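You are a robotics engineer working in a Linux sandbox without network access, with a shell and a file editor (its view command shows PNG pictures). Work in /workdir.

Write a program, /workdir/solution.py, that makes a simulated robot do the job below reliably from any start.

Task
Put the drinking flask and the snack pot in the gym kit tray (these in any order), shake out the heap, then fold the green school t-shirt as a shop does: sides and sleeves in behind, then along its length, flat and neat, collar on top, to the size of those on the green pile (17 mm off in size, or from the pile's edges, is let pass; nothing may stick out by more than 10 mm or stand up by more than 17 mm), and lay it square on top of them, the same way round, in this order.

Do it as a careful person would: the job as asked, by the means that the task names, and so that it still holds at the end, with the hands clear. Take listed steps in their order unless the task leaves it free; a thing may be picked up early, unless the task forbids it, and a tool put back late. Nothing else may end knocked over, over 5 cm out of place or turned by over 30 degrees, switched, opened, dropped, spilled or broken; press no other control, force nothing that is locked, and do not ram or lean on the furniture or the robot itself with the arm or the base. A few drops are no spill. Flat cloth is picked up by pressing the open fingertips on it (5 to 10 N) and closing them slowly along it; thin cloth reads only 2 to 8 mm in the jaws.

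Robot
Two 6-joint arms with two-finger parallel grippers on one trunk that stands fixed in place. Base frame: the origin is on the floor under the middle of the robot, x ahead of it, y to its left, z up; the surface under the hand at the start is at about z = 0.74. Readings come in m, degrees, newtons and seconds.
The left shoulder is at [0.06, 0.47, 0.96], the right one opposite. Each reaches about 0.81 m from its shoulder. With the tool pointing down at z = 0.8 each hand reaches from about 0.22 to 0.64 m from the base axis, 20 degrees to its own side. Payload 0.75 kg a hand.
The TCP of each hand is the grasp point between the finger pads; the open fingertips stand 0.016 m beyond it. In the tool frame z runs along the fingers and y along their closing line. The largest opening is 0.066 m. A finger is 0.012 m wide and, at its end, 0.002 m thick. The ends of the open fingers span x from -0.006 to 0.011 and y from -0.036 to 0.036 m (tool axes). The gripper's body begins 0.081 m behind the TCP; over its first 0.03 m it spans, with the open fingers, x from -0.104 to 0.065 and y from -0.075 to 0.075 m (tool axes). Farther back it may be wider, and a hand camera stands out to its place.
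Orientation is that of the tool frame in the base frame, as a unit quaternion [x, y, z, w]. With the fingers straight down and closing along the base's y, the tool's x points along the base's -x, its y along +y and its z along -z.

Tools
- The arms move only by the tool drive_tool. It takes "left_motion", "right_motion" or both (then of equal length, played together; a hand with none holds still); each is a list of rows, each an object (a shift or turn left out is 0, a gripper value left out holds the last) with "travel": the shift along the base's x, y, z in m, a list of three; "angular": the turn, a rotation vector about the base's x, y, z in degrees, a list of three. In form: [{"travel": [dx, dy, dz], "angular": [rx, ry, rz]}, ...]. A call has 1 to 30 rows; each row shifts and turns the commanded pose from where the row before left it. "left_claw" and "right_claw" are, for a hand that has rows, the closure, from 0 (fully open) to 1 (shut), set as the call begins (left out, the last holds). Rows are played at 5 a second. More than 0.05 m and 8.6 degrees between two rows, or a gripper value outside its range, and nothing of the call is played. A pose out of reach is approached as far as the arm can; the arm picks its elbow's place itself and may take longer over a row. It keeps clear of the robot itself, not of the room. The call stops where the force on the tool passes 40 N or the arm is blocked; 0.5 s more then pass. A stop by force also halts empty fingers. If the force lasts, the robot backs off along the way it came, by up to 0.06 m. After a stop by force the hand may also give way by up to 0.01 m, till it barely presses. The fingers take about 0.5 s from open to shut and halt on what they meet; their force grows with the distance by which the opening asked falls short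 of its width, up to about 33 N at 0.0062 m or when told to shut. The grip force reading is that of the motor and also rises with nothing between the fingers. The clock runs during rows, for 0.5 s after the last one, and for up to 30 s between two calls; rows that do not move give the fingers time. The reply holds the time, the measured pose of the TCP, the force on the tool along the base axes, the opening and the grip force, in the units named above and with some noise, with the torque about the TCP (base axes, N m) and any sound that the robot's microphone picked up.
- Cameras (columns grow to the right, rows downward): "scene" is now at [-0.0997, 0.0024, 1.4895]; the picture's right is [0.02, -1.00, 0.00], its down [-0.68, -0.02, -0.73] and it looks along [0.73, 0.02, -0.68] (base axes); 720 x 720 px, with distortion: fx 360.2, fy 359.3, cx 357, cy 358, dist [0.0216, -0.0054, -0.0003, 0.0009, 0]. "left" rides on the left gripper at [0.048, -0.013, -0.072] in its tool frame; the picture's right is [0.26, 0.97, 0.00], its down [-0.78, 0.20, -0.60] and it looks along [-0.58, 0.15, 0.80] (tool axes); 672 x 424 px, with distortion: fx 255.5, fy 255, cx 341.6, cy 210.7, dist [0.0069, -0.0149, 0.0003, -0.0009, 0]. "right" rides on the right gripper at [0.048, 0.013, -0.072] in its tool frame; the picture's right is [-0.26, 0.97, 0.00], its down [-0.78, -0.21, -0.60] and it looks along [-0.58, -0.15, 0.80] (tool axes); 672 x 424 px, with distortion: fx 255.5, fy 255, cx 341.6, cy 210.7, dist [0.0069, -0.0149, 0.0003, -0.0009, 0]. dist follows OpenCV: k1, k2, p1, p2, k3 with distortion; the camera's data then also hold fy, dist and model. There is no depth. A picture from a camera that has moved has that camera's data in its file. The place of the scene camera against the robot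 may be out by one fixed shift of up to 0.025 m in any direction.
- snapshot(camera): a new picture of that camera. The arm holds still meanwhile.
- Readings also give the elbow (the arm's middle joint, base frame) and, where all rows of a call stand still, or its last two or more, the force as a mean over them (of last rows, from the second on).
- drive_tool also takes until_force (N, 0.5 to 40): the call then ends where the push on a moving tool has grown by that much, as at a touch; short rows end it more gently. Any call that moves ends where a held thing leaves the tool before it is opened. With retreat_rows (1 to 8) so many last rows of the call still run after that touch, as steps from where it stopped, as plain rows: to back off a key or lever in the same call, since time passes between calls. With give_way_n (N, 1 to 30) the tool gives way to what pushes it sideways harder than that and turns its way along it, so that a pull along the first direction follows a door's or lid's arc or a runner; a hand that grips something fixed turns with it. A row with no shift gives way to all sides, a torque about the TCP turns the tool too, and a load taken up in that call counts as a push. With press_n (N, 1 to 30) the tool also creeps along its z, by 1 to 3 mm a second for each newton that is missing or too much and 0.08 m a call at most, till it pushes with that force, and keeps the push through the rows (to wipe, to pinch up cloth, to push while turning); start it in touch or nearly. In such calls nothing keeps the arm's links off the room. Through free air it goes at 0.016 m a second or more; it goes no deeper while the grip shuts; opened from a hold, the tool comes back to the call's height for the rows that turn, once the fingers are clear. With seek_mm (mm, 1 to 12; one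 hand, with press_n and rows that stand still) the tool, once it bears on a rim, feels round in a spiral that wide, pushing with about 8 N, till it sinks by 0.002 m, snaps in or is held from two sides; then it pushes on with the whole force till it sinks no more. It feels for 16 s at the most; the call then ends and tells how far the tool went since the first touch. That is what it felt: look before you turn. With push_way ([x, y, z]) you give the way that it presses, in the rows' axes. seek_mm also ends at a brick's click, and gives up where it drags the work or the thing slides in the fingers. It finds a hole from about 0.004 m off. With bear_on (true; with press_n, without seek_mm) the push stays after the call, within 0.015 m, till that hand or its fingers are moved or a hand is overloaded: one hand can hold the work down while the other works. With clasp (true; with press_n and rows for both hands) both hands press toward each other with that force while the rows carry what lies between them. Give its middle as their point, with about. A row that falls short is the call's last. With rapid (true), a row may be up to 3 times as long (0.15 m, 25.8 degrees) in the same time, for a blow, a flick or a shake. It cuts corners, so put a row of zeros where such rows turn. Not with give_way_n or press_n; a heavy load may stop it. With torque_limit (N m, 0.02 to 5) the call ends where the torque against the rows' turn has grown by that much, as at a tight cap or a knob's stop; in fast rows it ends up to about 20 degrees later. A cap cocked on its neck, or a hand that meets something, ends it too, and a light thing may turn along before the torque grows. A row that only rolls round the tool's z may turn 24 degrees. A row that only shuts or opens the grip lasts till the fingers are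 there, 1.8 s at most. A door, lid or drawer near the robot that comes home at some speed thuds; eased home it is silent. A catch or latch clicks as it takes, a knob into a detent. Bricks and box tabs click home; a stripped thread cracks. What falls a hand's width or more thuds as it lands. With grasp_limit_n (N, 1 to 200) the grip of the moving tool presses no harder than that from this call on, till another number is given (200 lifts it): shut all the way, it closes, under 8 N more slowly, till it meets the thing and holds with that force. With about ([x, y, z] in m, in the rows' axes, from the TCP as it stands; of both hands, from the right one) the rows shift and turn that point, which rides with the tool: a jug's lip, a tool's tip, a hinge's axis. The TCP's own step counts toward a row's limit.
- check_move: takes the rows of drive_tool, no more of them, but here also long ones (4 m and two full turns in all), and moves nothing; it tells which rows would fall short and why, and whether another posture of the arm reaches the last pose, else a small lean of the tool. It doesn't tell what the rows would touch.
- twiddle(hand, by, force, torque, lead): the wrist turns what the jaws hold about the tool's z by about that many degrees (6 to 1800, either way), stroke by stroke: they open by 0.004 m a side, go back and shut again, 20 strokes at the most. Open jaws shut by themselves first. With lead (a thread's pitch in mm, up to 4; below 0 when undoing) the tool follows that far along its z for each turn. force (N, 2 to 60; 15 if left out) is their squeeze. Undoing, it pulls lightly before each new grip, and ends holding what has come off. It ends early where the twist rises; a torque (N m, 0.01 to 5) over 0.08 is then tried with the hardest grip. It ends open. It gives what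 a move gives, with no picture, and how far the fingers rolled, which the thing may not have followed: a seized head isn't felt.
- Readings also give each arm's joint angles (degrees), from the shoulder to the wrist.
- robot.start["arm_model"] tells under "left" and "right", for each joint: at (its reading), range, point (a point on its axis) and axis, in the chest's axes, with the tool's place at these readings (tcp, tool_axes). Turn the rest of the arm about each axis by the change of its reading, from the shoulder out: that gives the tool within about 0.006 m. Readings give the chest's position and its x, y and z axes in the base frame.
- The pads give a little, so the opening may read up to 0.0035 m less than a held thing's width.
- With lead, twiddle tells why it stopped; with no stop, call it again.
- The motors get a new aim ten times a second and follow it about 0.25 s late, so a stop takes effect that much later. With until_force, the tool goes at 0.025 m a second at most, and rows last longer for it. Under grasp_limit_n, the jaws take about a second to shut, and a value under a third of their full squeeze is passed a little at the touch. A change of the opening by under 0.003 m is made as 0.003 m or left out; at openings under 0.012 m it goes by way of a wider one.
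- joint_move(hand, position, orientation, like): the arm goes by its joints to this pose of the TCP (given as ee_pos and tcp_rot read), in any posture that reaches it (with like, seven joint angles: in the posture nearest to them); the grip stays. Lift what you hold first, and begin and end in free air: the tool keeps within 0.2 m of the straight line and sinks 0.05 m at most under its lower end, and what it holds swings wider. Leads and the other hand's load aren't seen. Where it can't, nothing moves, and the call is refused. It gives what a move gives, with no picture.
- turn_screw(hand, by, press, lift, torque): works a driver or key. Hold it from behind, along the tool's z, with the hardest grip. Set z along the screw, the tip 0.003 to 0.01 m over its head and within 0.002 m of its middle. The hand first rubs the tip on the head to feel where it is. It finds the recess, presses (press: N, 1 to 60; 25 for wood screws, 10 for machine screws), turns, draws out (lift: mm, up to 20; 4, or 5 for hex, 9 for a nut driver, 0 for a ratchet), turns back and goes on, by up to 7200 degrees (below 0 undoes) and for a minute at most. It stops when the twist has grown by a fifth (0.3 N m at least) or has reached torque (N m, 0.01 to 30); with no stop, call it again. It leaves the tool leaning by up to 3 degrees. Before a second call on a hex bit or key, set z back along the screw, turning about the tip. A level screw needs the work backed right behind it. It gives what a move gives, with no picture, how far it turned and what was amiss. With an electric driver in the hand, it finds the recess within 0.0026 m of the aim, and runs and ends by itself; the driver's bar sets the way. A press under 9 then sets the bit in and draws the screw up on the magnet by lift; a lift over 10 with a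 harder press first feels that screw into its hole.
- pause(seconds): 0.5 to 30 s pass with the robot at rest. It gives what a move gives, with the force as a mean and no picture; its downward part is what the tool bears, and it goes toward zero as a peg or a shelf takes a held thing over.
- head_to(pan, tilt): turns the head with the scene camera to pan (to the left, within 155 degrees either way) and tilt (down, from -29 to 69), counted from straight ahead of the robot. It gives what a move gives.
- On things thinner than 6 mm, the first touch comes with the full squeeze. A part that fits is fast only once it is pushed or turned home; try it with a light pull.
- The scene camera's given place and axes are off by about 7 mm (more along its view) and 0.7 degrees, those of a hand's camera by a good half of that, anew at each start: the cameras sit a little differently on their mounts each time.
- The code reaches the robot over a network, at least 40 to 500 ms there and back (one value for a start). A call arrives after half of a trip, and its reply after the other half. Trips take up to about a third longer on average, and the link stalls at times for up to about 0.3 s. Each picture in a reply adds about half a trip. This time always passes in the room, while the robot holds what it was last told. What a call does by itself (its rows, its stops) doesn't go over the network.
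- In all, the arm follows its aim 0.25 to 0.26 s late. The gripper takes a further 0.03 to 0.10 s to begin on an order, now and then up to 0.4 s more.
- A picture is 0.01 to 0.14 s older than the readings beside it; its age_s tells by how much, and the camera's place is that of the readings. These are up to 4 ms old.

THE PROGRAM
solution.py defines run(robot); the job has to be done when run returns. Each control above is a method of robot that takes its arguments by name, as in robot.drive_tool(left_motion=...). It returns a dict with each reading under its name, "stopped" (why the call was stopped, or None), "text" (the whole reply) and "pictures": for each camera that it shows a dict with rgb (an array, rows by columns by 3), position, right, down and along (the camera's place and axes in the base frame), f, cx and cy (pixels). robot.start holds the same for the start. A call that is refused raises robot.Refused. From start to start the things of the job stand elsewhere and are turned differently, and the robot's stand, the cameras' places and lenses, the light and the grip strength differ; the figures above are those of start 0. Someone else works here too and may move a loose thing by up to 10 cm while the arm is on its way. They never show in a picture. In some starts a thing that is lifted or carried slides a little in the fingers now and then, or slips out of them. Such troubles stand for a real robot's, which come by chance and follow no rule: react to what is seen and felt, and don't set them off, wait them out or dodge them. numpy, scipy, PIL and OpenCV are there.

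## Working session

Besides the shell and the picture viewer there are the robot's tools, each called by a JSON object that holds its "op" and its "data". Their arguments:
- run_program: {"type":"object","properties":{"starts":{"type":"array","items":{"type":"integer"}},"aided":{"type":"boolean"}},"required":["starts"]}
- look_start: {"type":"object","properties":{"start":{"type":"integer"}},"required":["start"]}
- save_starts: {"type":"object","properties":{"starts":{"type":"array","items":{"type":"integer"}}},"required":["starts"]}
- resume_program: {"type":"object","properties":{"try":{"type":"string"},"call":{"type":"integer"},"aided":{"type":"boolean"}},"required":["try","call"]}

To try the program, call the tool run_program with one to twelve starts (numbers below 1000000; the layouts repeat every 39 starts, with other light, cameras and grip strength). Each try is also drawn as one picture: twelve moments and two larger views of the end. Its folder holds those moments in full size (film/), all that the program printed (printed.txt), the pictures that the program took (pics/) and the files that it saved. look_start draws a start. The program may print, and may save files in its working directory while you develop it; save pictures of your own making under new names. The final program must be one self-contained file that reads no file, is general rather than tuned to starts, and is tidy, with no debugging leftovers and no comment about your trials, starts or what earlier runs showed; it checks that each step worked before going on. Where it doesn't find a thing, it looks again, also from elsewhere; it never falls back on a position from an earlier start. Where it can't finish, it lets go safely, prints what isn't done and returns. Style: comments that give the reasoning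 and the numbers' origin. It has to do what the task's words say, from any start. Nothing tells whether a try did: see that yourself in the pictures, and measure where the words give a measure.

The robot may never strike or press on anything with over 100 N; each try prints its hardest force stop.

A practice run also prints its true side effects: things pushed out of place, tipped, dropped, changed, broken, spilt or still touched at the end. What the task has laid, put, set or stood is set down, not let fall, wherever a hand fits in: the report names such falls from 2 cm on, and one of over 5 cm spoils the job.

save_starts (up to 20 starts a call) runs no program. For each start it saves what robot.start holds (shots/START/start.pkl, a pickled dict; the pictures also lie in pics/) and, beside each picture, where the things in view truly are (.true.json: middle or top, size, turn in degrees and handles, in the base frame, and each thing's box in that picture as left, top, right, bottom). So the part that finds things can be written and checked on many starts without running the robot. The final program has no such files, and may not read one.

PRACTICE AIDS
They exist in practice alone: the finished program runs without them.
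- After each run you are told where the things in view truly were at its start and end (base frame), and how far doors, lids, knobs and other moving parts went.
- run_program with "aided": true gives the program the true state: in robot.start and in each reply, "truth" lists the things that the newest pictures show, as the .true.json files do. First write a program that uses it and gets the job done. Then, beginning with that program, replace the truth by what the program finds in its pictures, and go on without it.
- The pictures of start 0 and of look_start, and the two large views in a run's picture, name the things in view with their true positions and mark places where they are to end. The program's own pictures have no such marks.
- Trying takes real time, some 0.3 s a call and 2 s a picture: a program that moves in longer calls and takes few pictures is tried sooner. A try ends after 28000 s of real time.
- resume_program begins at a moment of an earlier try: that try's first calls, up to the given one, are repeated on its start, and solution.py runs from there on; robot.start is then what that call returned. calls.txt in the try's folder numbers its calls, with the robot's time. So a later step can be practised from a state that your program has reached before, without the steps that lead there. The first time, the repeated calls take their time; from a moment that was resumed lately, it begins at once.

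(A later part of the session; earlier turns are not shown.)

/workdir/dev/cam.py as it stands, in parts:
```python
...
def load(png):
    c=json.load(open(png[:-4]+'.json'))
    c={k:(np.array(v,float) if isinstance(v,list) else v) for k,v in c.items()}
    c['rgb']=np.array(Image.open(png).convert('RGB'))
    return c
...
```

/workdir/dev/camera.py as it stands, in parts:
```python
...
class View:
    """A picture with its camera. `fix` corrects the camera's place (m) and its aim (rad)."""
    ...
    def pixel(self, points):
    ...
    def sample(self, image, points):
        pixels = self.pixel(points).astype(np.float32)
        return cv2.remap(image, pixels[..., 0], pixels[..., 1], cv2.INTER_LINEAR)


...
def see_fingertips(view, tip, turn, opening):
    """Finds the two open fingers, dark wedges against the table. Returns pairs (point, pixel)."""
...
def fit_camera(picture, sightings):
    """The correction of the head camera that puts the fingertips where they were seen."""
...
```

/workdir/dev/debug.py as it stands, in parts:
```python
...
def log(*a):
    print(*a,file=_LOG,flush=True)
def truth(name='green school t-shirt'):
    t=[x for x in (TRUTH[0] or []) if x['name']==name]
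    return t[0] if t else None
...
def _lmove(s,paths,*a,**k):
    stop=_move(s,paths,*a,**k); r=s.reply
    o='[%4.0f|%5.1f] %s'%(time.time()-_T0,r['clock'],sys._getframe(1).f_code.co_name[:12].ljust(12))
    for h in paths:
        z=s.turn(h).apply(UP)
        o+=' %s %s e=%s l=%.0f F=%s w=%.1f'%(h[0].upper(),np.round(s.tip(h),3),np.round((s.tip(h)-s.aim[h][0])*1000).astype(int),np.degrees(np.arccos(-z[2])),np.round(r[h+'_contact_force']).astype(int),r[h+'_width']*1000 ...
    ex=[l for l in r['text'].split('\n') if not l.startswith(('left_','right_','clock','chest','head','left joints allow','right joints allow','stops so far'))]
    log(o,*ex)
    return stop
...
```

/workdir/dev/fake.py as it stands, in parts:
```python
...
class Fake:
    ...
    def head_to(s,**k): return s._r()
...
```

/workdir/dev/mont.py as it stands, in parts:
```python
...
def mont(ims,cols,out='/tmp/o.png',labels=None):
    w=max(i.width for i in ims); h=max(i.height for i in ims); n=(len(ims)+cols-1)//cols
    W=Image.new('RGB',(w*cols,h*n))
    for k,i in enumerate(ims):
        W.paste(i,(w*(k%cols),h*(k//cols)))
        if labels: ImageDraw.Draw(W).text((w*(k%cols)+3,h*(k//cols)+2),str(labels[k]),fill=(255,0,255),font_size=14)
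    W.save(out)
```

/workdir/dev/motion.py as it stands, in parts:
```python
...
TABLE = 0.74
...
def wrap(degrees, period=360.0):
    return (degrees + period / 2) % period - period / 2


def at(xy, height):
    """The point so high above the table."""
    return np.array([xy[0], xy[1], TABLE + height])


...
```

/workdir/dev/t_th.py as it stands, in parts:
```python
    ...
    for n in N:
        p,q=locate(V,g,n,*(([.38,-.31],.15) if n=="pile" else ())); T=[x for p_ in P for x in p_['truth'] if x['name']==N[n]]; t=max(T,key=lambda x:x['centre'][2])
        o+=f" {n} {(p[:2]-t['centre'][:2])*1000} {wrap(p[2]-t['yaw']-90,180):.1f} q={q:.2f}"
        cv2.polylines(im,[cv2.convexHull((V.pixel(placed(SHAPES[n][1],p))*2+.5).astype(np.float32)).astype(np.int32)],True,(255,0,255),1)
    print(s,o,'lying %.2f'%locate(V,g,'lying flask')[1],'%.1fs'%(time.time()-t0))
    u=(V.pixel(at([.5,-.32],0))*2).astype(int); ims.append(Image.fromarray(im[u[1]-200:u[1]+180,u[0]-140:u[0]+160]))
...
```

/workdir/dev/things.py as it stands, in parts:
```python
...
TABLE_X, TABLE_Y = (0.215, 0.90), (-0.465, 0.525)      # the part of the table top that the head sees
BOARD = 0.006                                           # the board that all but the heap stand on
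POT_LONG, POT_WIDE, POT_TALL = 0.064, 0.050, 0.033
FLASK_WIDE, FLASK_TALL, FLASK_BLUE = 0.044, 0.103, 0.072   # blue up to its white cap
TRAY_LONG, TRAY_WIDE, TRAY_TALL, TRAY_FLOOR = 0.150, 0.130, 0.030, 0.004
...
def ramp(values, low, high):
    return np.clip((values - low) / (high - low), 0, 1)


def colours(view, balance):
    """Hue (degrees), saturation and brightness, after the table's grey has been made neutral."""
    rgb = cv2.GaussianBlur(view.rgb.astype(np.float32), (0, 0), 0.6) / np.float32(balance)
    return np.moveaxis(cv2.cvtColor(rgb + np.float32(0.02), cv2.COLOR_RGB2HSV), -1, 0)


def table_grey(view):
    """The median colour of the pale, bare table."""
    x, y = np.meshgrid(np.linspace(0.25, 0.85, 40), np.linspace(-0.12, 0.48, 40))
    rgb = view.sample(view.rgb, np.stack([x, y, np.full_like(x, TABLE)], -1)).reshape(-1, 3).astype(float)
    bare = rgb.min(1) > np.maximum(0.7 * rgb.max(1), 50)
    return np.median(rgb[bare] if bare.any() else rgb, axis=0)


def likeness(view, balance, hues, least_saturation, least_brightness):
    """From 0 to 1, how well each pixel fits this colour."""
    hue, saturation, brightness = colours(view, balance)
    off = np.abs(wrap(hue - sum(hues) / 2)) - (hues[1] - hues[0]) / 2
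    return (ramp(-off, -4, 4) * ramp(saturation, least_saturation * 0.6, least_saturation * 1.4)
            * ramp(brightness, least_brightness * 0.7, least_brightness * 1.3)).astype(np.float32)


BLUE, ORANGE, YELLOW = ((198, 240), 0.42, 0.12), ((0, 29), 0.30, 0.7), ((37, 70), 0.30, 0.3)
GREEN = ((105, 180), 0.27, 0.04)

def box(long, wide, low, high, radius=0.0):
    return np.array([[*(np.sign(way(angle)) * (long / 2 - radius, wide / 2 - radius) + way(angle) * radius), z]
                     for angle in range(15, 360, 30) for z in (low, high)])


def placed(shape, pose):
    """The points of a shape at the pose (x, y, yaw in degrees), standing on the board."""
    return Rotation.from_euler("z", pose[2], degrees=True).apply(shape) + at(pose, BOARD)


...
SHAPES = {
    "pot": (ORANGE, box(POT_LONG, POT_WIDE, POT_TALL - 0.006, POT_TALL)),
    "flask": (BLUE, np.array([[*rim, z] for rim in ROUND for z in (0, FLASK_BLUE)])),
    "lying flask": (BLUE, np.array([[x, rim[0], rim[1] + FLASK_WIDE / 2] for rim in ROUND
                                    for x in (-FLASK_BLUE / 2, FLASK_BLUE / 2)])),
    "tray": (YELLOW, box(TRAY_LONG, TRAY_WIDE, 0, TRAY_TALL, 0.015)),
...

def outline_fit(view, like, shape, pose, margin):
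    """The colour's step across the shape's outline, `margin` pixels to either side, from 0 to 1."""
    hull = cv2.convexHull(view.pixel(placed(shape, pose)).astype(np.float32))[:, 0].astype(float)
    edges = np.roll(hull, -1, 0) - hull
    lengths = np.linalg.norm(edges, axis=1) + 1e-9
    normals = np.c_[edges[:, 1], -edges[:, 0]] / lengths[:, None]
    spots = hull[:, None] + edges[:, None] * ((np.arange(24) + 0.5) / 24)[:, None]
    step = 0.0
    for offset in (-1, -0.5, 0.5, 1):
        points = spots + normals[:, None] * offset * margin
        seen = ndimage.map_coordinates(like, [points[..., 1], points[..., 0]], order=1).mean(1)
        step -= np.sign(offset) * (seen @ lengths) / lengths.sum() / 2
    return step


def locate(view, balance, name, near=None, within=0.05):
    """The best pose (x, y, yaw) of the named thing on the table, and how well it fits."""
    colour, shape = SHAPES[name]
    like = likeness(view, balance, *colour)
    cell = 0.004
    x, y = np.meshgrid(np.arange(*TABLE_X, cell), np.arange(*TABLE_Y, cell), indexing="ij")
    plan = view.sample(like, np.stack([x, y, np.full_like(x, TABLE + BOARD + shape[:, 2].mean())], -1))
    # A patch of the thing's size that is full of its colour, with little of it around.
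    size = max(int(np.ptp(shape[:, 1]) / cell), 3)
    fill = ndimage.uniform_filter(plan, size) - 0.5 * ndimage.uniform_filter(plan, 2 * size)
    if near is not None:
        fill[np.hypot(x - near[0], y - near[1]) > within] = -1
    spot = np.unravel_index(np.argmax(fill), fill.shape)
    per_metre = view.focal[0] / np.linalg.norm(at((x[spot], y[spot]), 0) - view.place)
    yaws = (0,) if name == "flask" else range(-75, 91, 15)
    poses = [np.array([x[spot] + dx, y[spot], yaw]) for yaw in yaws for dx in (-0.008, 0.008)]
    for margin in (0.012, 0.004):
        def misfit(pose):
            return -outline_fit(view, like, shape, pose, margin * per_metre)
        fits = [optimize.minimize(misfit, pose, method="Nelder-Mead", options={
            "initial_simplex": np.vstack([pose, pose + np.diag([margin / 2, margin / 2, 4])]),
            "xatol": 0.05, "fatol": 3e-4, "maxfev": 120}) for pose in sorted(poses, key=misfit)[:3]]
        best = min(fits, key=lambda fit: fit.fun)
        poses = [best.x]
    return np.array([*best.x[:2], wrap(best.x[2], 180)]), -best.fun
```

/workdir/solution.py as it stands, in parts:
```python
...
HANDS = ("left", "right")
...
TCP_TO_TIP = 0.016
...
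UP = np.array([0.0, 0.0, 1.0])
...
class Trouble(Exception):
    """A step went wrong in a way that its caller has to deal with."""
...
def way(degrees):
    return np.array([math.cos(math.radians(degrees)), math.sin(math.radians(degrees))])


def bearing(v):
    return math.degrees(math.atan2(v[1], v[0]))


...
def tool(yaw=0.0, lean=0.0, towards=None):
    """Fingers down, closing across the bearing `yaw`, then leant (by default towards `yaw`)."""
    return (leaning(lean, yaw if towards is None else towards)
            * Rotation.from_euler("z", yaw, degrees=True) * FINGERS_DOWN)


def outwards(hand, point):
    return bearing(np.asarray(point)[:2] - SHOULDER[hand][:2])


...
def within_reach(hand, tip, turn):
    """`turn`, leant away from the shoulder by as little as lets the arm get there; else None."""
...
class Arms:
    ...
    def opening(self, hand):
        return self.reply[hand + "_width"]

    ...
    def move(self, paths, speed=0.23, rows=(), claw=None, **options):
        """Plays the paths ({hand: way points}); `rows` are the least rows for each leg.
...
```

View /tmp/o.png

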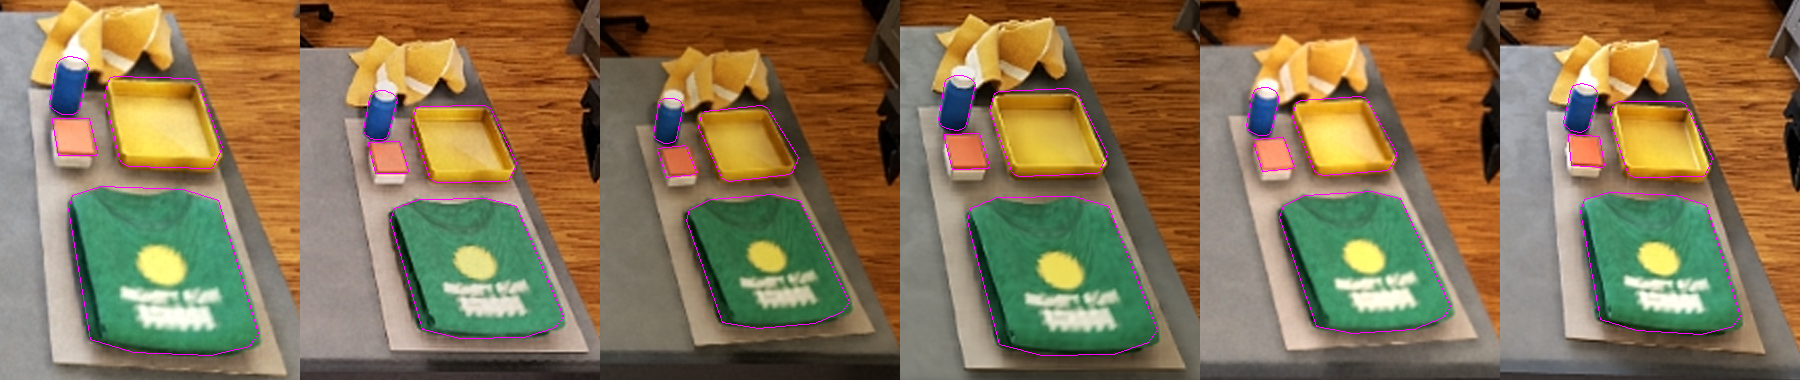

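```bash
cd /workdir; cat > /tmp/z.py <<'E'
import sys,pickle; sys.path.insert(0,'dev')
import cam; from mont import *
exec(''.join(open(f'dev/{f}.py').read() for f in ('motion','camera','things')))
np.set_printoptions(precision=2,suppress=True,linewidth=220)
N={'pot':'snack pot','flask':'drinking flask','tray':'gym kit tray','pile':'folded green t-shirt'}
ims=[]
for s in (0,4,11):
    P=pickle.load(open(f'runs/006_start{s}/pics.pkl','rb')); fix=pickle.load(open(f'/tmp/fix{s}.pkl','rb'))
    V=View(cam.load(f'runs/006_start{s}/pics/'+P[0]['file']),fix); g=table_grey(V); C=colours(V,g)
    def pose(n):
        T=[x for p_ in P for x in p_['truth'] if x['name']==N[n]]; t=max(T,key=lambda x:x['centre'][2]); return [*t['centre'][:2],t['yaw']+90]
    for n,x in (('tray',-.075),('flask',-.022),('pot',-.032)):
        u=np.round(V.pixel(placed(np.array([[x,0,0.]]),pose(n))[0])).astype(int)
        print(s,n,'H',C[0][u[1]-12:u[1]+4,u[0]].round().astype(int)); print('   S',C[1][u[1]-12:u[1]+4,u[0]]);print('   V',C[2][u[1]-12:u[1]+4,u[0]])
    u=(V.pixel(at([.62,-.32],0))).astype(int)
    for n in ('tray','flask','pot'):
        L=likeness(V,g,*SHAPES[n][0]); ims.append(Image.fromarray((L[u[1]-70:u[1]+40,u[0]-65:u[0]+65]*255).astype(np.uint8)).resize((390,330),Image.NEAREST))
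mont(ims,3)
E
python3 /tmp/z.py
```

```text
0 tray H [49 49 49 48 46 44 41 39 38 37 36 34 32 31 29 30]
   S [0.61 0.63 0.64 0.66 0.72 0.83 0.88 0.9  0.9  0.87 0.79 0.72 0.57 0.46 0.43 0.41]
   V [1.69 1.68 1.67 1.67 1.58 1.42 1.34 1.28 1.21 1.1  0.95 0.72 0.61 0.6  0.63 0.69]
0 flask H [214 215 216 216 215 215 215 215 216 219 232 342  13  18  19  19]
   S [0.79 0.79 0.8  0.81 0.81 0.82 0.84 0.84 0.84 0.77 0.49 0.32 0.48 0.5  0.53 0.54]
   V [0.87 0.85 0.81 0.78 0.74 0.7  0.64 0.6  0.55 0.5  0.42 0.49 0.98 1.5  1.67 1.69]
0 pot H [21 21 19 17 16 21 30 33 33 34 34 33 32 32 30 29]
   S [0.48 0.5  0.55 0.62 0.55 0.33 0.26 0.26 0.26 0.25 0.29 0.37 0.38 0.36 0.34 0.33]
   V [1.7  1.7  1.63 1.36 1.21 1.42 1.35 1.27 1.25 1.22 0.94 0.68 0.65 0.72 0.81 0.89]
4 tray H [44 44 44 44 45 45 45 44 43 41 40 38 36 32 30 30]
   S [0.71 0.72 0.73 0.75 0.76 0.77 0.78 0.84 0.88 0.9  0.86 0.82 0.81 0.65 0.52 0.46]
   V [1.52 1.53 1.53 1.53 1.53 1.54 1.57 1.48 1.39 1.32 1.22 1.01 0.7  0.61 0.63 0.71]
4 flask H [213 213 213 213 213 213 214 214 214 215 220 294  10  14  15  15]
   S [0.81 0.8  0.8  0.82 0.81 0.81 0.83 0.83 0.84 0.82 0.66 0.23 0.49 0.6  0.63 0.66]
   V [0.77 0.76 0.73 0.69 0.66 0.63 0.59 0.55 0.51 0.46 0.38 0.3  0.7  1.15 1.44 1.52]
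4 pot H [16 16 16 16 16 15 16 18 26 32 33 32 31 31 31 30]
   S [0.67 0.67 0.67 0.67 0.65 0.66 0.59 0.35 0.27 0.26 0.26 0.29 0.41 0.43 0.41 0.4 ]
   V [1.56 1.56 1.57 1.57 1.57 1.45 1.31 1.54 1.43 1.31 1.25 1.09 0.78 0.73 0.79 0.85]
11 tray H [48 48 48 48 48 47 44 41 38 36 34 33 32 30 30 28]
   S [0.71 0.71 0.72 0.73 0.73 0.73 0.78 0.88 0.9  0.91 0.88 0.84 0.74 0.56 0.46 0.44]
   V [1.65 1.66 1.66 1.67 1.67 1.67 1.59 1.4  1.31 1.21 1.1  0.91 0.71 0.65 0.65 0.68]
11 flask H [214 214 214 215 215 214 214 213 213 214 219 260   4  15  17  18]
   S [0.75 0.74 0.75 0.77 0.77 0.77 0.79 0.81 0.83 0.81 0.73 0.37 0.44 0.55 0.61 0.65]
   V [0.75 0.75 0.74 0.7  0.68 0.65 0.61 0.56 0.53 0.5  0.42 0.32 0.68 1.28 1.6  1.67]
11 pot H [19 19 19 18 18 16 17 24 32 35 35 33 29 28 29 29]
   S [0.64 0.64 0.64 0.64 0.63 0.67 0.67 0.38 0.32 0.31 0.32 0.32 0.37 0.38 0.34 0.34]
   V [1.69 1.69 1.69 1.68 1.67 1.52 1.26 1.54 1.47 1.34 1.27 1.18 0.87 0.74 0.79 0.84]
```

View /tmp/o.png

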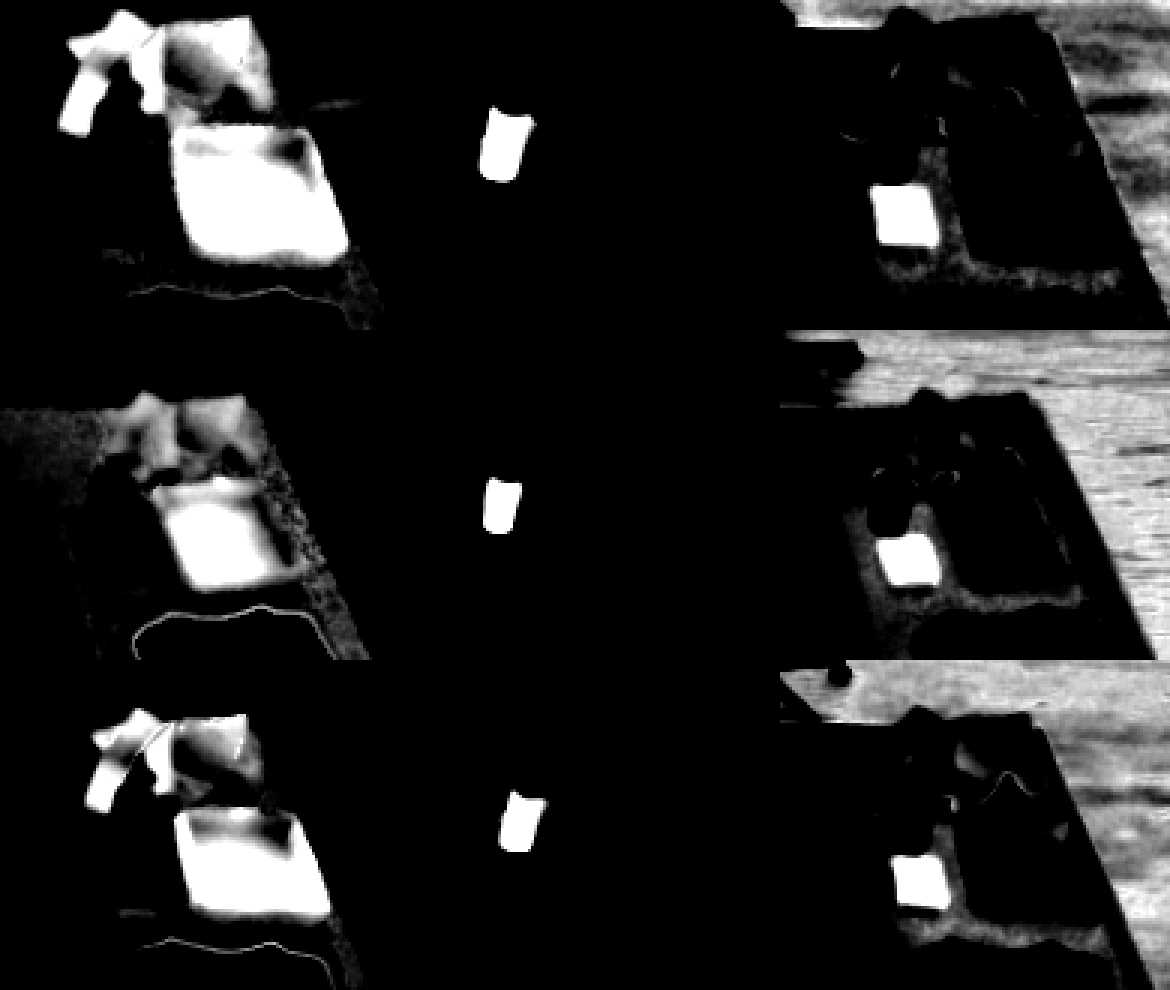

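```bash
cd /workdir; python3 - <<'E'
s=open('dev/things.py').read()
s=s.replace("least_saturation * 0.6, least_saturation * 1.4","least_saturation - 0.08, least_saturation + 0.08")
s=s.replace("((198, 240), 0.42, 0.12), ((0, 29), 0.30, 0.7), ((37, 70), 0.30, 0.3)","((198, 240), 0.45, 0.12), ((0, 27), 0.40, 0.9), ((30, 70), 0.56, 0.5)")
open('dev/things.py','w').write(s)
E
sed -i 's/(\[.38,-.31\],.15) if n=="pile" else ()/([.38,-.31],.15) if n=="pile" else ([.55,-.28],.25)/' dev/t_th.py; python3 dev/t_th.py | grep -v hand
```

```text
0  pot [0.6 1.5] 1.4 q=0.81 flask [7.9 0.5] 5.4 q=0.46 tray [1.1 3.8] 1.1 q=0.67 pile [-2.3  7. ] -0.2 q=0.64 lying 0.53 0.5s
2  pot [0.5 3.6] 0.2 q=0.76 flask [6.  1.6] -16.5 q=0.57 tray [0.2 1.9] 0.3 q=0.72 pile [-3.7  6.4] -0.1 q=0.60 lying 0.62 0.5s
4  pot [ 1.4 -2. ] -0.0 q=0.64 flask [-15.2   3.5] -1.9 q=0.34 tray [-2.3 -6. ] 0.8 q=0.45 pile [-4.  -0.2] -0.7 q=0.59 lying 0.50 0.5s
5  pot [-0.4  3.4] 1.1 q=0.86 flask [6.5 2.9] 1.6 q=0.50 tray [0.3 3.9] 0.7 q=0.67 pile [-3.5  9.3] -0.1 q=0.64 lying 0.56 0.5s
8  pot [1.2 1.1] 1.8 q=0.74 flask [-16.    7.2] -0.6 q=0.37 tray [123.1  -4. ] -13.6 q=0.18 pile [-2.6  2.1] -0.2 q=0.61 lying 0.53 0.5s
11  pot [-1.7 -0.5] 0.7 q=0.78 flask [6.4 0. ] 4.0 q=0.47 tray [-0.2  1. ] 2.0 q=0.49 pile [-4.7  4.5] 0.0 q=0.55 lying 0.53 0.5s
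[[0.339 0.297 0.184 0.514 0.073 0.118 0.203]
 [0.451 0.327 0.23  0.547 0.093 0.133 0.207]
 [0.741 0.426 0.551 0.595 0.096 0.136 0.212]
 [0.822 0.523 0.67  0.645 0.098 0.152 0.216]
 [0.868 0.534 0.754 0.66  0.102 0.218 0.218]]
```

```bash
cd /workdir; python3 - <<'E'
s=open('dev/things.py').read()
a=s.index('def likeness'); b=s.index('def box(')
s=s[:a]+'''def likeness(view, balance, hues, least_saturation, least_chroma):
    """From 0 to 1, how well each pixel fits this colour."""
    hue, saturation, brightness = colours(view, balance)
    off = np.abs(wrap(hue - sum(hues) / 2)) - (hues[1] - hues[0]) / 2
    return (ramp(-off, -4, 4) * ramp(saturation, least_saturation - 0.08, least_saturation + 0.08)
            * ramp(saturation * brightness, least_chroma * 0.8, least_chroma * 1.2)).astype(np.float32)


# Hues, least saturation and least chroma, each about halfway between the thing and the board.
BLUE, ORANGE, YELLOW = ((198, 250), 0.45, 0.1), ((0, 27), 0.38, 0.58), ((29, 70), 0.3, 0.55)
GREEN = ((105, 180), 0.27, 0.02)


'''+s[b:]
a=s.index('def outline_fit')
s=s[:a]+'''def outline_fit(view, like, shape, pose, margin):
    """The colour's step across the shape's outline, `margin` pixels to either side, from 0 to 1."""
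    hull = cv2.convexHull(view.pixel(placed(shape, pose)).astype(np.float32))[:, 0].astype(float)
    edges = np.roll(hull, -1, 0) - hull
    lengths = np.linalg.norm(edges, axis=1) + 1e-9
    normals = np.c_[edges[:, 1], -edges[:, 0]] / lengths[:, None]
    spots = hull[:, None] + edges[:, None] * ((np.arange(16) + 0.5) / 16)[:, None]
    offsets = np.array([-1, -0.5, 0.5, 1])
    points = spots + normals[:, None] * offsets[:, None, None, None] * margin
    seen = ndimage.map_coordinates(like, [points[..., 1], points[..., 0]], order=1).mean(2)
    return -np.sign(offsets) @ seen @ lengths / lengths.sum() / 2


def locate(view, balance, name, near, within):
    """The best pose (x, y, yaw) of the named thing around `near`, and how well it fits."""
    colour, shape = SHAPES[name]
    like = likeness(view, balance, *colour)
    cell = 0.004
    x, y = np.meshgrid(np.arange(*TABLE_X, cell), np.arange(*TABLE_Y, cell), indexing="ij")
    plan = view.sample(like, np.stack([x, y, np.full_like(x, TABLE + BOARD + shape[:, 2].mean())], -1))
    # Patches of the thing's size that are full of its colour, with little of it around.
    size = max(int(np.ptp(shape[:, 1]) / cell), 3)
    fill = ndimage.uniform_filter(plan, size) - 0.5 * ndimage.uniform_filter(plan, 2 * size)
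    fill[np.hypot(x - near[0], y - near[1]) > within] = -1
    peaks = np.argwhere(fill == ndimage.maximum_filter(fill, size // 2))
    spots = [(x[i, j], y[i, j]) for i, j in sorted(peaks, key=lambda peak: -fill[tuple(peak)])[:3]]
    per_metre = view.focal[0] / np.linalg.norm(at(spots[0], 0) - view.place)
    yaws = (0,) if name == "flask" else range(-75, 91, 15)
    poses = [np.array([spot[0] + ahead, spot[1], yaw])
             for spot in spots for yaw in yaws for ahead in (-0.012, 0, 0.012)]
    for margin in (0.012, 0.004):
        def misfit(pose):
            return -outline_fit(view, like, shape, pose, margin * per_metre)
        fits = [optimize.minimize(misfit, pose, method="Nelder-Mead", options={
            "initial_simplex": np.vstack([pose, pose + np.diag([margin / 2, margin / 2, 4])]),
            "xatol": 0.05, "fatol": 3e-4, "maxfev": 120}) for pose in sorted(poses, key=misfit)[:4]]
        poses = [fit.x for fit in fits]
    best = min(fits, key=lambda fit: fit.fun)
    return np.array([*best.x[:2], wrap(best.x[2], 180)]), -best.fun
'''
s=s.replace("0.044, 0.103, 0.072","0.043, 0.103, 0.068")
open('dev/things.py','w').write(s)
E
sed -i "s/locate(V,g,'lying flask')/locate(V,g,'lying flask',[.55,-.28],.25)/; /^    V=View(cam.load(f'runs\/006_start{s}\/pics\/'+P\[-2\]/d; /print('   hand'/d" dev/t_th.py;  python3 dev/t_th.py
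```

```text
0  pot [-0.   2.2] 0.5 q=0.75 flask [6.9 1. ] 8.4 q=0.54 tray [3.1 2.8] 0.7 q=0.76 pile [-2.4  7.1] -0.1 q=0.64 lying 0.61 0.9s
2  pot [0.5 3.7] -1.2 q=0.58 flask [5.3 1.6] 0.6 q=0.65 tray [1.  1.8] 0.8 q=0.74 pile [-3.7  6.1] -0.3 q=0.60 lying 0.67 0.9s
4  pot [ 1.1 -2.8] 0.0 q=0.79 flask [ 7.1 -3.1] 18.2 q=0.54 tray [ 2.7 -5.1] 0.8 q=0.68 pile [-2.9  0.4] -0.2 q=0.59 lying 0.58 1.0s
5  pot [-0.7  3.9] 0.4 q=0.85 flask [5.5 3.5] 4.7 q=0.59 tray [1.8 4.8] 0.6 q=0.79 pile [-4.   9.4] -0.6 q=0.65 lying 0.66 1.0s
8  pot [0.7 1. ] 0.6 q=0.78 flask [7.1 0.5] -0.5 q=0.56 tray [ 3.3 -0.9] 1.4 q=0.74 pile [-2.6  2.5] -0.3 q=0.61 lying 0.61 0.9s
11  pot [-2.   0.4] -0.3 q=0.79 flask [5.7 0.3] 7.0 q=0.53 tray [0.6 0.8] 0.7 q=0.76 pile [-5.3  4.2] 0.3 q=0.55 lying 0.60 0.9s
[[0.055 0.34  0.25  0.513 0.091 0.119 0.203]
 [0.352 0.393 0.548 0.549 0.093 0.134 0.207]
 [0.75  0.499 0.711 0.596 0.096 0.138 0.213]
 [0.838 0.593 0.782 0.642 0.099 0.141 0.216]
 [0.881 0.62  0.823 0.656 0.256 0.294 0.254]]
```

```bash
cd /workdir; cat > /tmp/z.py <<'E'
import sys,pickle,json; sys.path.insert(0,'dev')
import cam; from mont import *
exec(''.join(open(f'dev/{f}.py').read() for f in ('motion','camera','things')))
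np.set_printoptions(precision=2,suppress=True,linewidth=220)
R=[]
for s in range(39):
    V=View(cam.load(f'shots/{s}/pics/000_scene.png')); g=table_grey(V)
    q=[locate(V,g,n,[.55,-.28],.25)[1] for n in ('pot','tray')]
    t=[x for x in json.load(open(f'shots/{s}/pics/000_scene.true.json'))['things'] if x['name']=='snack pot'][0]; b=t['box']
    u=[(b[0]+b[2])//2,(b[1]*2+b[3])//3]
    C=colours(V,g); R.append((min(q),s,q,C[:,u[1],u[0]],g,V.rgb[u[1],u[0]],Image.fromarray(V.rgb[u[1]-60:u[1]+50,u[0]-40:u[0]+100]).resize((420,330),Image.BICUBIC)))
R.sort(key=lambda r:r[0])
for r in R[:8]: print(r[1],np.array(r[2]),*r[3:6])
mont([r[-1] for r in R[:8]],4,labels=[r[1] for r in R[:8]])
E
python3 /tmp/z.py
```

```text
16 [0.06 0.77] [23.36  0.32  1.37] [189. 189. 185.] [255 204 168]
22 [0.15 0.77] [28.5   0.44  1.24] [208. 211. 210.] [255 198 142]
35 [0.2  0.78] [31.39  0.43  1.18] [219. 205. 200.] [253 188 131]
13 [0.6  0.25] [15.44  0.62  1.51] [161. 164. 165.] [241 130  90]
18 [0.27 0.8 ] [26.11  0.4   1.44] [179. 171. 171.] [255 189 146]
33 [0.37 0.39] [19.9   0.5   1.25] [207. 222. 243.] [255 180 146]
38 [0.42 0.8 ] [20.96  0.44  1.49] [156. 167. 172.] [230 176 142]
34 [0.45 0.73] [17.94  0.57  1.31] [191. 205. 217.] [247 156 117]
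```

View /tmp/o.png

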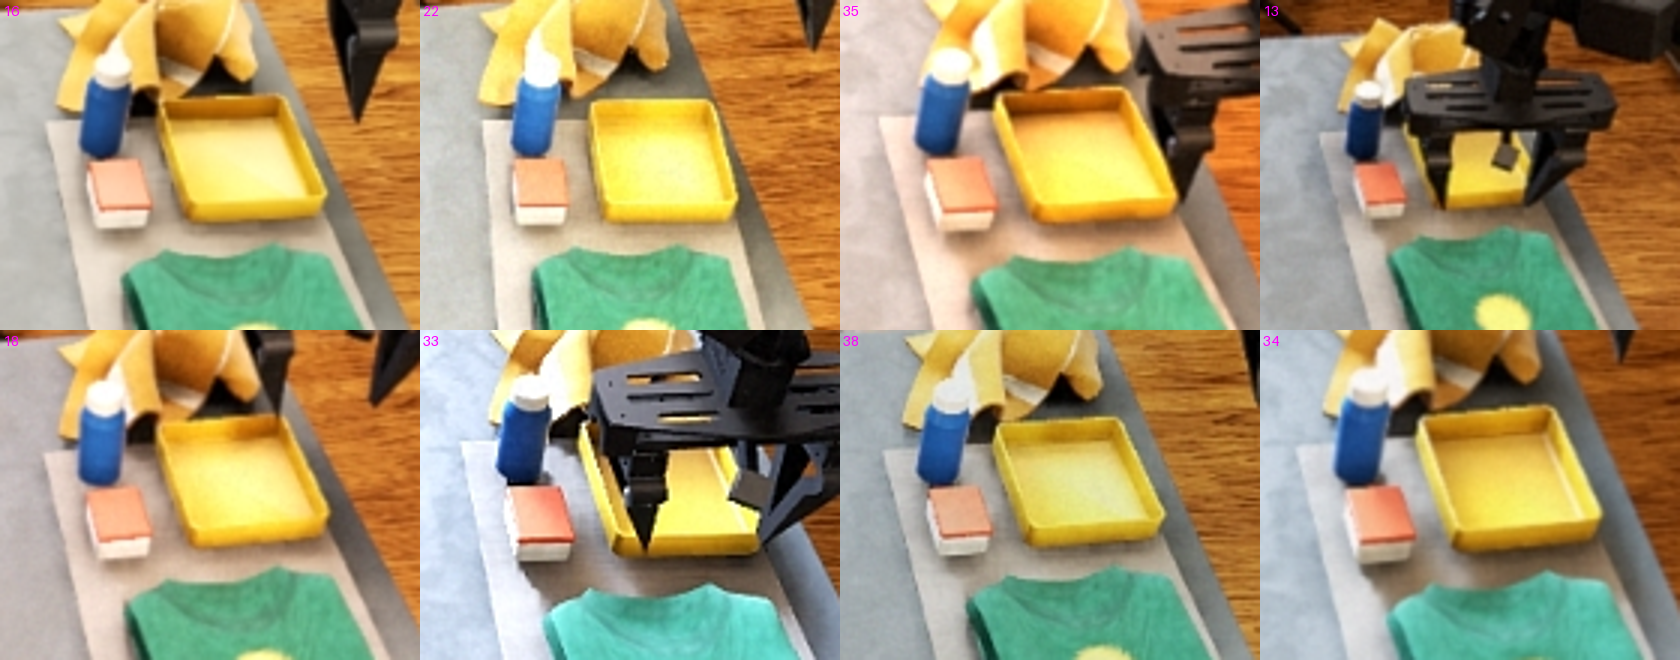

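```bash
cd /workdir; python3 - <<'E'
s=open('dev/things.py').read()
s=s.replace('''    rgb = cv2.GaussianBlur(view.rgb.astype(np.float32), (0, 0), 0.6) / np.float32(balance)
    return np.moveaxis(cv2.cvtColor(rgb + np.float32(0.02), cv2.COLOR_RGB2HSV), -1, 0)''','''    rgb = cv2.GaussianBlur(view.rgb.astype(np.float32), (0, 0), 0.6) * np.float32(balance.mean() / balance)
    return np.moveaxis(cv2.cvtColor(rgb + 3, cv2.COLOR_RGB2HSV), -1, 0)''')
s=s.replace("((198, 250), 0.45, 0.1), ((0, 27), 0.38, 0.58), ((29, 70), 0.3, 0.55)","((198, 250), 0.42, 15), ((0, 33), 0.25, 66), ((29, 70), 0.25, 70)").replace("0.27, 0.02)","0.25, 3)")
open('dev/things.py','w').write(s)
E
python3 dev/t_th.py; python3 /tmp/z.py
```

```text
0  pot [-0.4  2.1] 1.0 q=0.84 flask [6.2 1.2] 8.5 q=0.57 tray [2.5 3.1] 0.7 q=0.79 pile [-2.3  7.1] -0.2 q=0.64 lying 0.63 1.0s
2  pot [0.5 3.6] 0.4 q=0.84 flask [5.1 1.7] 0.6 q=0.67 tray [0.6 1.8] 0.3 q=0.78 pile [-3.8  6. ] 0.2 q=0.61 lying 0.68 0.9s
4  pot [ 0.3 -2.9] 1.6 q=0.70 flask [ 7.  -2.9] -1.8 q=0.56 tray [ 2.2 -5.1] 0.9 q=0.67 pile [-3.   0.4] -0.2 q=0.59 lying 0.60 0.9s
5  pot [-1.2  3.8] 0.9 q=0.86 flask [5.1 3.6] 4.6 q=0.62 tray [1.5 4.9] 0.6 q=0.82 pile [-3.9  9.4] -0.6 q=0.65 lying 0.68 0.9s
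8  pot [0.1 0.7] 1.7 q=0.84 flask [6.9 0.7] -20.5 q=0.59 tray [ 3. -1.] 1.5 q=0.73 pile [-2.6  2.6] -0.2 q=0.60 lying 0.64 0.9s
11  pot [-3.4  0.2] 1.2 q=0.73 flask [5.3 0.5] 7.0 q=0.56 tray [-0.2  1.2] 0.9 q=0.71 pile [-4.8  3.8] 0.2 q=0.54 lying 0.64 0.9s
[[0.549 0.383 0.232 0.507 0.092 0.118 0.204]
 [0.616 0.435 0.468 0.545 0.093 0.134 0.206]
 [0.741 0.534 0.651 0.586 0.095 0.136 0.212]
 [0.848 0.621 0.763 0.634 0.097 0.139 0.215]
 [0.893 0.66  0.842 0.659 0.102 0.141 0.217]]
13 [0.72 0.23] [ 15.44   0.63 247.18] [161. 164. 165.] [241 130  90]
22 [0.76 0.4 ] [ 28.5    0.44 259.03] [208. 211. 210.] [255 198 142]
35 [0.74 0.41] [ 31.39   0.43 243.7 ] [219. 205. 200.] [253 188 131]
23 [0.7  0.44] [ 20.13   0.57 267.48] [192. 199. 207.] [255 162 115]
4 [0.6  0.47] [ 15.37   0.68 207.56] [134. 134. 132.] [206 100  63]
28 [0.62 0.49] [ 18.91   0.59 267.17] [150. 156. 161.] [255 157 111]
1 [0.63 0.49] [ 24.02   0.54 262.61] [180. 182. 188.] [255 174 121]
32 [0.55 0.55] [ 15.45   0.65 259.51] [115. 123. 137.] [237 130  97]
```

```bash
cd /workdir; cat > dev/bench.py <<'E'


# ----------------------------------------------------------------------------------------------
# The robot at its table
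# ----------------------------------------------------------------------------------------------
PARK = {"left": at((0.33, 0.40), 0.22), "right": at((0.33, -0.42), 0.22)}   # hides nothing from the head
BOARD_SIDE = ((0.52, -0.28), 0.28)      # where the right hand can work: middle and radius
FOUND = 0.3                             # least outline fit; things in full view reach 0.5 to 0.9


class Bench(Arms):
    """The arms together with the head camera, which is calibrated on their own fingertips."""

    def __init__(self, robot):
        super().__init__(robot)
        self.fix, self.balance = np.zeros(6), np.ones(3)

    def look(self):
        return View(self.picture("scene"), self.fix)

    def lag(self, hand):
        """How far the soft arm rests from its command."""
        return self.tip(hand) - self.aim[hand][0]

    def go(self, paths, **options):
        """A move that has to arrive."""
        stop = self.move(paths, **options)
        if stop:
            raise Trouble(f"a move was stopped: {stop}")

    def park(self, hands=HANDS):
        """Straight up off whatever is below, then aside."""
        self.go({hand: [(at(self.aim[hand][0], max(self.aim[hand][0][2] - TABLE, 0.14)), None),
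                        (PARK[hand], tool())] for hand in hands}, claw=0)

    def calibrate(self):
        """The head camera's data are out by up to 5 cm on the table. The fingertips, held just over
        its bare parts, near and far, tie the picture to the arms."""
        self.reply = self.robot.head_to(pan=0, tilt=45)
        stations = [{"left": ((0.30, 0.37), tool(0, -15)), "right": ((0.30, -0.08), tool())},
                    {"left": ((0.62, 0.37), tool()), "right": ((0.60, -0.08), tool())}]
        sightings = []
        for aside in (0, 0.03, -0.02):
            for station in stations:
                spots = {hand: (np.add(xy, (0, aside)), turn) for hand, (xy, turn) in station.items()}
                self.go({hand: [(at(self.aim[hand][0], max(self.aim[hand][0][2] - TABLE, 0.16)), None),
                                (at(xy, 0.16), turn), (at(xy, 0.02), None)]
                         for hand, (xy, turn) in spots.items()}, claw=0)
                picture = self.picture("scene")
                for hand in HANDS:
                    sightings += see_fingertips(View(picture), self.tip(hand), self.turn(hand), self.opening(hand))
            if len(sightings) >= 6:
                self.fix, misses = fit_camera(picture, sightings)
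                if np.sum(misses < 3) >= 6:
                    self.balance = table_grey(View(picture, self.fix))
                    return
        raise Trouble("the head camera does not find the fingertips")

    def find(self, name, view=None, near=BOARD_SIDE):
        """The pose of a solid thing. If it isn't seen, the arms make way and it is looked for again."""
        for attempt in range(3):
            pose, fit = locate(view or self.look(), self.balance, name, *near)
            if fit > FOUND:
                return pose
            self.go({hand: [(self.aim[hand][0] + UP * 0.06, None), (PARK[hand] + UP * 0.08 * attempt, None)]
                     for hand in HANDS})
            view, near = None, BOARD_SIDE
        raise Trouble(f"the {name} is not to be seen")
E
cat > dev/stow.py <<'E'


# ----------------------------------------------------------------------------------------------
# The flask and the pot go in the tray
# ----------------------------------------------------------------------------------------------
# For each thing: its width in the jaws, its height, the height of the grip, and its place in the
# tray (ahead, left). Staggered, the two leave room for the open fingers.
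STOWED = {"pot": (POT_WIDE, POT_TALL, 0.021, (-0.027, 0.006)),
          "flask": (FLASK_WIDE, FLASK_TALL, 0.052, (0.036, -0.026))}
STOW_LEAN = 22          # lifts the far side of the gripper's body over the flask
CARRY = 0.046           # clears the tray's wall, and is less than a harmful fall


def turned(offset, yaw):
    return offset[0] * way(yaw) + offset[1] * way(yaw + 90)


def in_tray(pose, tray):
    ahead, left = turned(pose[:2] - tray[:2], -tray[2])
    return abs(ahead) < TRAY_LONG / 2 - 0.012 and abs(left) < TRAY_WIDE / 2 - 0.012


def stow(bench, name):
    width, tall, grip_height, place = STOWED[name]
    hand = "right"
    for attempt in range(5):
        view = bench.look()
        pose, tray = bench.find(name, view), bench.find("tray", view)
        if in_tray(pose, tray):
            return
        if take(bench, hand, name, pose):
            set_down(bench, hand, name)
        bench.go({hand: [(at(bench.aim[hand][0], 0.16), None)]}, claw=0)
    raise Trouble(f"the {name} is not in the tray")


def take(bench, hand, name, pose):
    """Grips the thing. It is looked for once more from just above, as someone may have moved it."""
    width, tall, grip_height, _ = STOWED[name]
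    for attempt in range(4):
        yaw = outwards(hand, pose) if name == "flask" else pose[2]
        turn = within_reach(hand, at(pose, tall + 0.02), tool(yaw, STOW_LEAN))
        if turn is None:
            raise Trouble(f"the {name} is out of reach")
        along = turn.apply(UP)
        tip = at(pose, BOARD + grip_height) + along * TCP_TO_TIP
        above = tip + along * (TABLE + BOARD + tall + 0.025 - tip[2]) / along[2]
        high = max(bench.aim[hand][0][2] - TABLE, BOARD + FLASK_TALL + 0.03)
        bench.go({hand: [(at(bench.aim[hand][0], high), None), (at(above, high), turn), (above, None)]}, claw=0)
        before, pose = pose, bench.find(name)
        if np.linalg.norm(pose[:2] - before[:2]) < 0.012 and (name == "flask" or abs(wrap(pose[2] - yaw, 180)) < 10):
            break
    else:
        return False
    shift = np.r_[pose[:2] - before[:2], 0] - bench.lag(hand)
    bench.go({hand: [(above + shift, None), (tip + shift, None)]}, speed=0.12)
    if bench.tip(hand)[2] > tip[2] + 0.014:         # a finger has landed on it
        return False
    bench.go({hand: [(None, None)]}, claw=1)
    return abs(bench.opening(hand) - width) < 0.007


def set_down(bench, hand, name):
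    """Carries the held thing low over the wall and stands it in its place."""
    width, _, _, place = STOWED[name]
    gripped = bench.tip(hand)
    along = bench.turn(hand).apply(UP)
    if bench.move({hand: [(gripped + UP * CARRY, None)]}, speed=0.12):
        return
    high = bench.aim[hand][0][2] - bench.lag(hand)[2]
    tray = bench.find("tray")
    for attempt in range(3):
        turn = bench.aim[hand][1]
        if name == "pot":
            turn = Rotation.from_euler("z", tray[2] - bearing(turn.apply((0, 1, 0))) + 90, degrees=True) * turn
        spot = tray[:2] + turned(place, tray[2]) + turn.apply(UP)[:2] * TCP_TO_TIP
        if bench.move({hand: [(np.r_[bench.aim[hand][0][:2], high], None), (np.r_[spot, high], turn)]}, speed=0.12):
            return
        # The hand hides much of the tray now, so only a clear sight of it elsewhere counts.
        seen, fit = locate(bench.look(), bench.balance, "tray", tray, 0.13)
        if fit < FOUND or np.linalg.norm(seen[:2] - tray[:2]) < 0.015:
            break
        tray = seen
    floor = np.r_[spot, gripped[2] + TRAY_FLOOR] - bench.lag(hand) * (1, 1, 0)
    for attempt in range(3):
        # The arm lags as it sinks, so it is sent on by what is missing, till the floor stops it.
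        bench.move({hand: [(floor - UP * 0.003, None)]}, speed=0.08)
        missing = bench.tip(hand)[2] - gripped[2] - TRAY_FLOOR
        if missing < 0.003 or bench.opening(hand) < width / 2:
            break
        floor = floor - UP * min(missing, 0.008)
    bench.go({hand: [(None, None)]}, claw=1 - (width + 0.012) / 0.066)
    bench.go({hand: [(bench.tip(hand) - bench.turn(hand).apply(UP) * 0.075, None)]}, speed=0.15)
E
cat > dev/e5.py <<'E'
def run(robot):
    b=Bench(robot)
    b.calibrate(); log('fix',np.round(b.fix*1000,1))
    b.park()
    for n in ('pot','flask'): stow(b,n)
    b.park(); b.look()
    print('clock',b.reply['clock'])
E
cat > dev/build.sh <<'E'
#!/bin/sh
# usage: build.sh part part ...
cd /workdir; : > solution.py
for p in "$@"; do cat dev/$p.py >> solution.py; done
python3 -m py_compile solution.py && rm -rf __pycache__
E
chmod +x dev/build.sh
python3 - <<'E'
s=open('/workdir/dev/debug.py').read()
s=s.replace("sys._getframe(1).f_code.co_name[:12]","(sys._getframe(2) if sys._getframe(1).f_code.co_name=='go' else sys._getframe(1)).f_code.co_name[:12]")
s+='''
_locate=locate
def locate(view,balance,name,near,within):
    p,q=_locate(view,balance,name,near,within)
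    N={'pot':'snack pot','flask':'drinking flask','tray':'gym kit tray','pile':'folded green t-shirt'}
    t=truth(N.get(name))
    log('  locate',name,np.round(p,3),'q=%.2f'%q,*(('err',np.round((p[:2]-t['centre'][:2])*1000)) if t else ()))
    return p,q
'''
open('/workdir/dev/debug.py','w').write(s)
E
dev/build.sh motion camera things bench stow debug e5; mkdir -p /tmp/t/pics; cd /tmp/t; cat > /tmp/t/dry.py <<'E'
import sys; sys.path[:0]=['/workdir/dev','/workdir']; sys.dont_write_bytecode=True
import solution,fake
solution.Bench.calibrate=lambda s:setattr(s,'balance',solution.table_grey(s.look()))
F=fake.Fake(); 
try: solution.run(F)
except solution.Trouble as e: print('TROUBLE',e)
E
python3 dry.py 2>&1 | cut -c1-170 | head -30
```

```text
  pic ?
fix [0. 0. 0. 0. 0. 0.]
[   0|  2.6] park         L [0.33 0.4  0.96] e=[0 0 0] l=0 F=[0 0 1] w=66.0 R [ 0.33 -0.42  0.96] e=[0 0 0] l=0 F=[0 0 0] w=66.0 
  pic ?
  locate pot [ 0.593 -0.217 -2.108] q=0.80
  locate tray [ 0.631 -0.347 -2.427] q=0.56
[   0|  5.8] take         R [ 0.578 -0.216  0.804] e=[0 0 0] l=22 F=[0 0 0] w=66.0 
  pic ?
  locate pot [ 0.593 -0.217 -2.108] q=0.80
[   1|  7.4] take         R [ 0.599 -0.217  0.752] e=[0 0 0] l=22 F=[0 0 0] w=66.0 
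[   1|  8.4] take         R [ 0.599 -0.217  0.752] e=[0 0 0] l=22 F=[0 0 0] w=3.0 
[   1| 10.0] stow         R [ 0.599 -0.217  0.9  ] e=[0 0 0] l=22 F=[0 0 0] w=66.0 
  pic ?
  locate pot [ 0.593 -0.217 -2.108] q=0.80
  locate tray [ 0.631 -0.347 -2.427] q=0.56
[   1| 11.8] take         R [ 0.578 -0.216  0.804] e=[0 0 0] l=22 F=[0 0 0] w=66.0 
  pic ?
  locate pot [ 0.593 -0.217 -2.108] q=0.80
[   1| 13.4] take         R [ 0.599 -0.217  0.752] e=[0 0 0] l=22 F=[0 0 0] w=66.0 
[   1| 14.4] take         R [ 0.599 -0.217  0.752] e=[0 0 0] l=22 F=[0 0 0] w=3.0 
[   1| 16.0] stow         R [ 0.599 -0.217  0.9  ] e=[0 0 0] l=22 F=[0 0 0] w=66.0 
  pic ?
  locate pot [ 0.593 -0.217 -2.108] q=0.80
  locate tray [ 0.631 -0.347 -2.427] q=0.56
[   1| 17.8] take         R [ 0.578 -0.216  0.804] e=[0 0 0] l=22 F=[0 0 0] w=66.0 
  pic ?
  locate pot [ 0.593 -0.217 -2.108] q=0.80
[   1| 19.4] take         R [ 0.599 -0.217  0.752] e=[0 0 0] l=22 F=[0 0 0] w=66.0 
[   1| 20.4] take         R [ 0.599 -0.217  0.752] e=[0 0 0] l=22 F=[0 0 0] w=3.0 
[   1| 22.0] stow         R [ 0.599 -0.217  0.9  ] e=[0 0 0] l=22 F=[0 0 0] w=66.0 
```

```bash
cd /workdir; sed -i 's/POT_TALL, 0.021/POT_TALL, 0.024/' dev/stow.py; dev/build.sh motion camera things bench stow debug e5
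```

```text
(no output)
```

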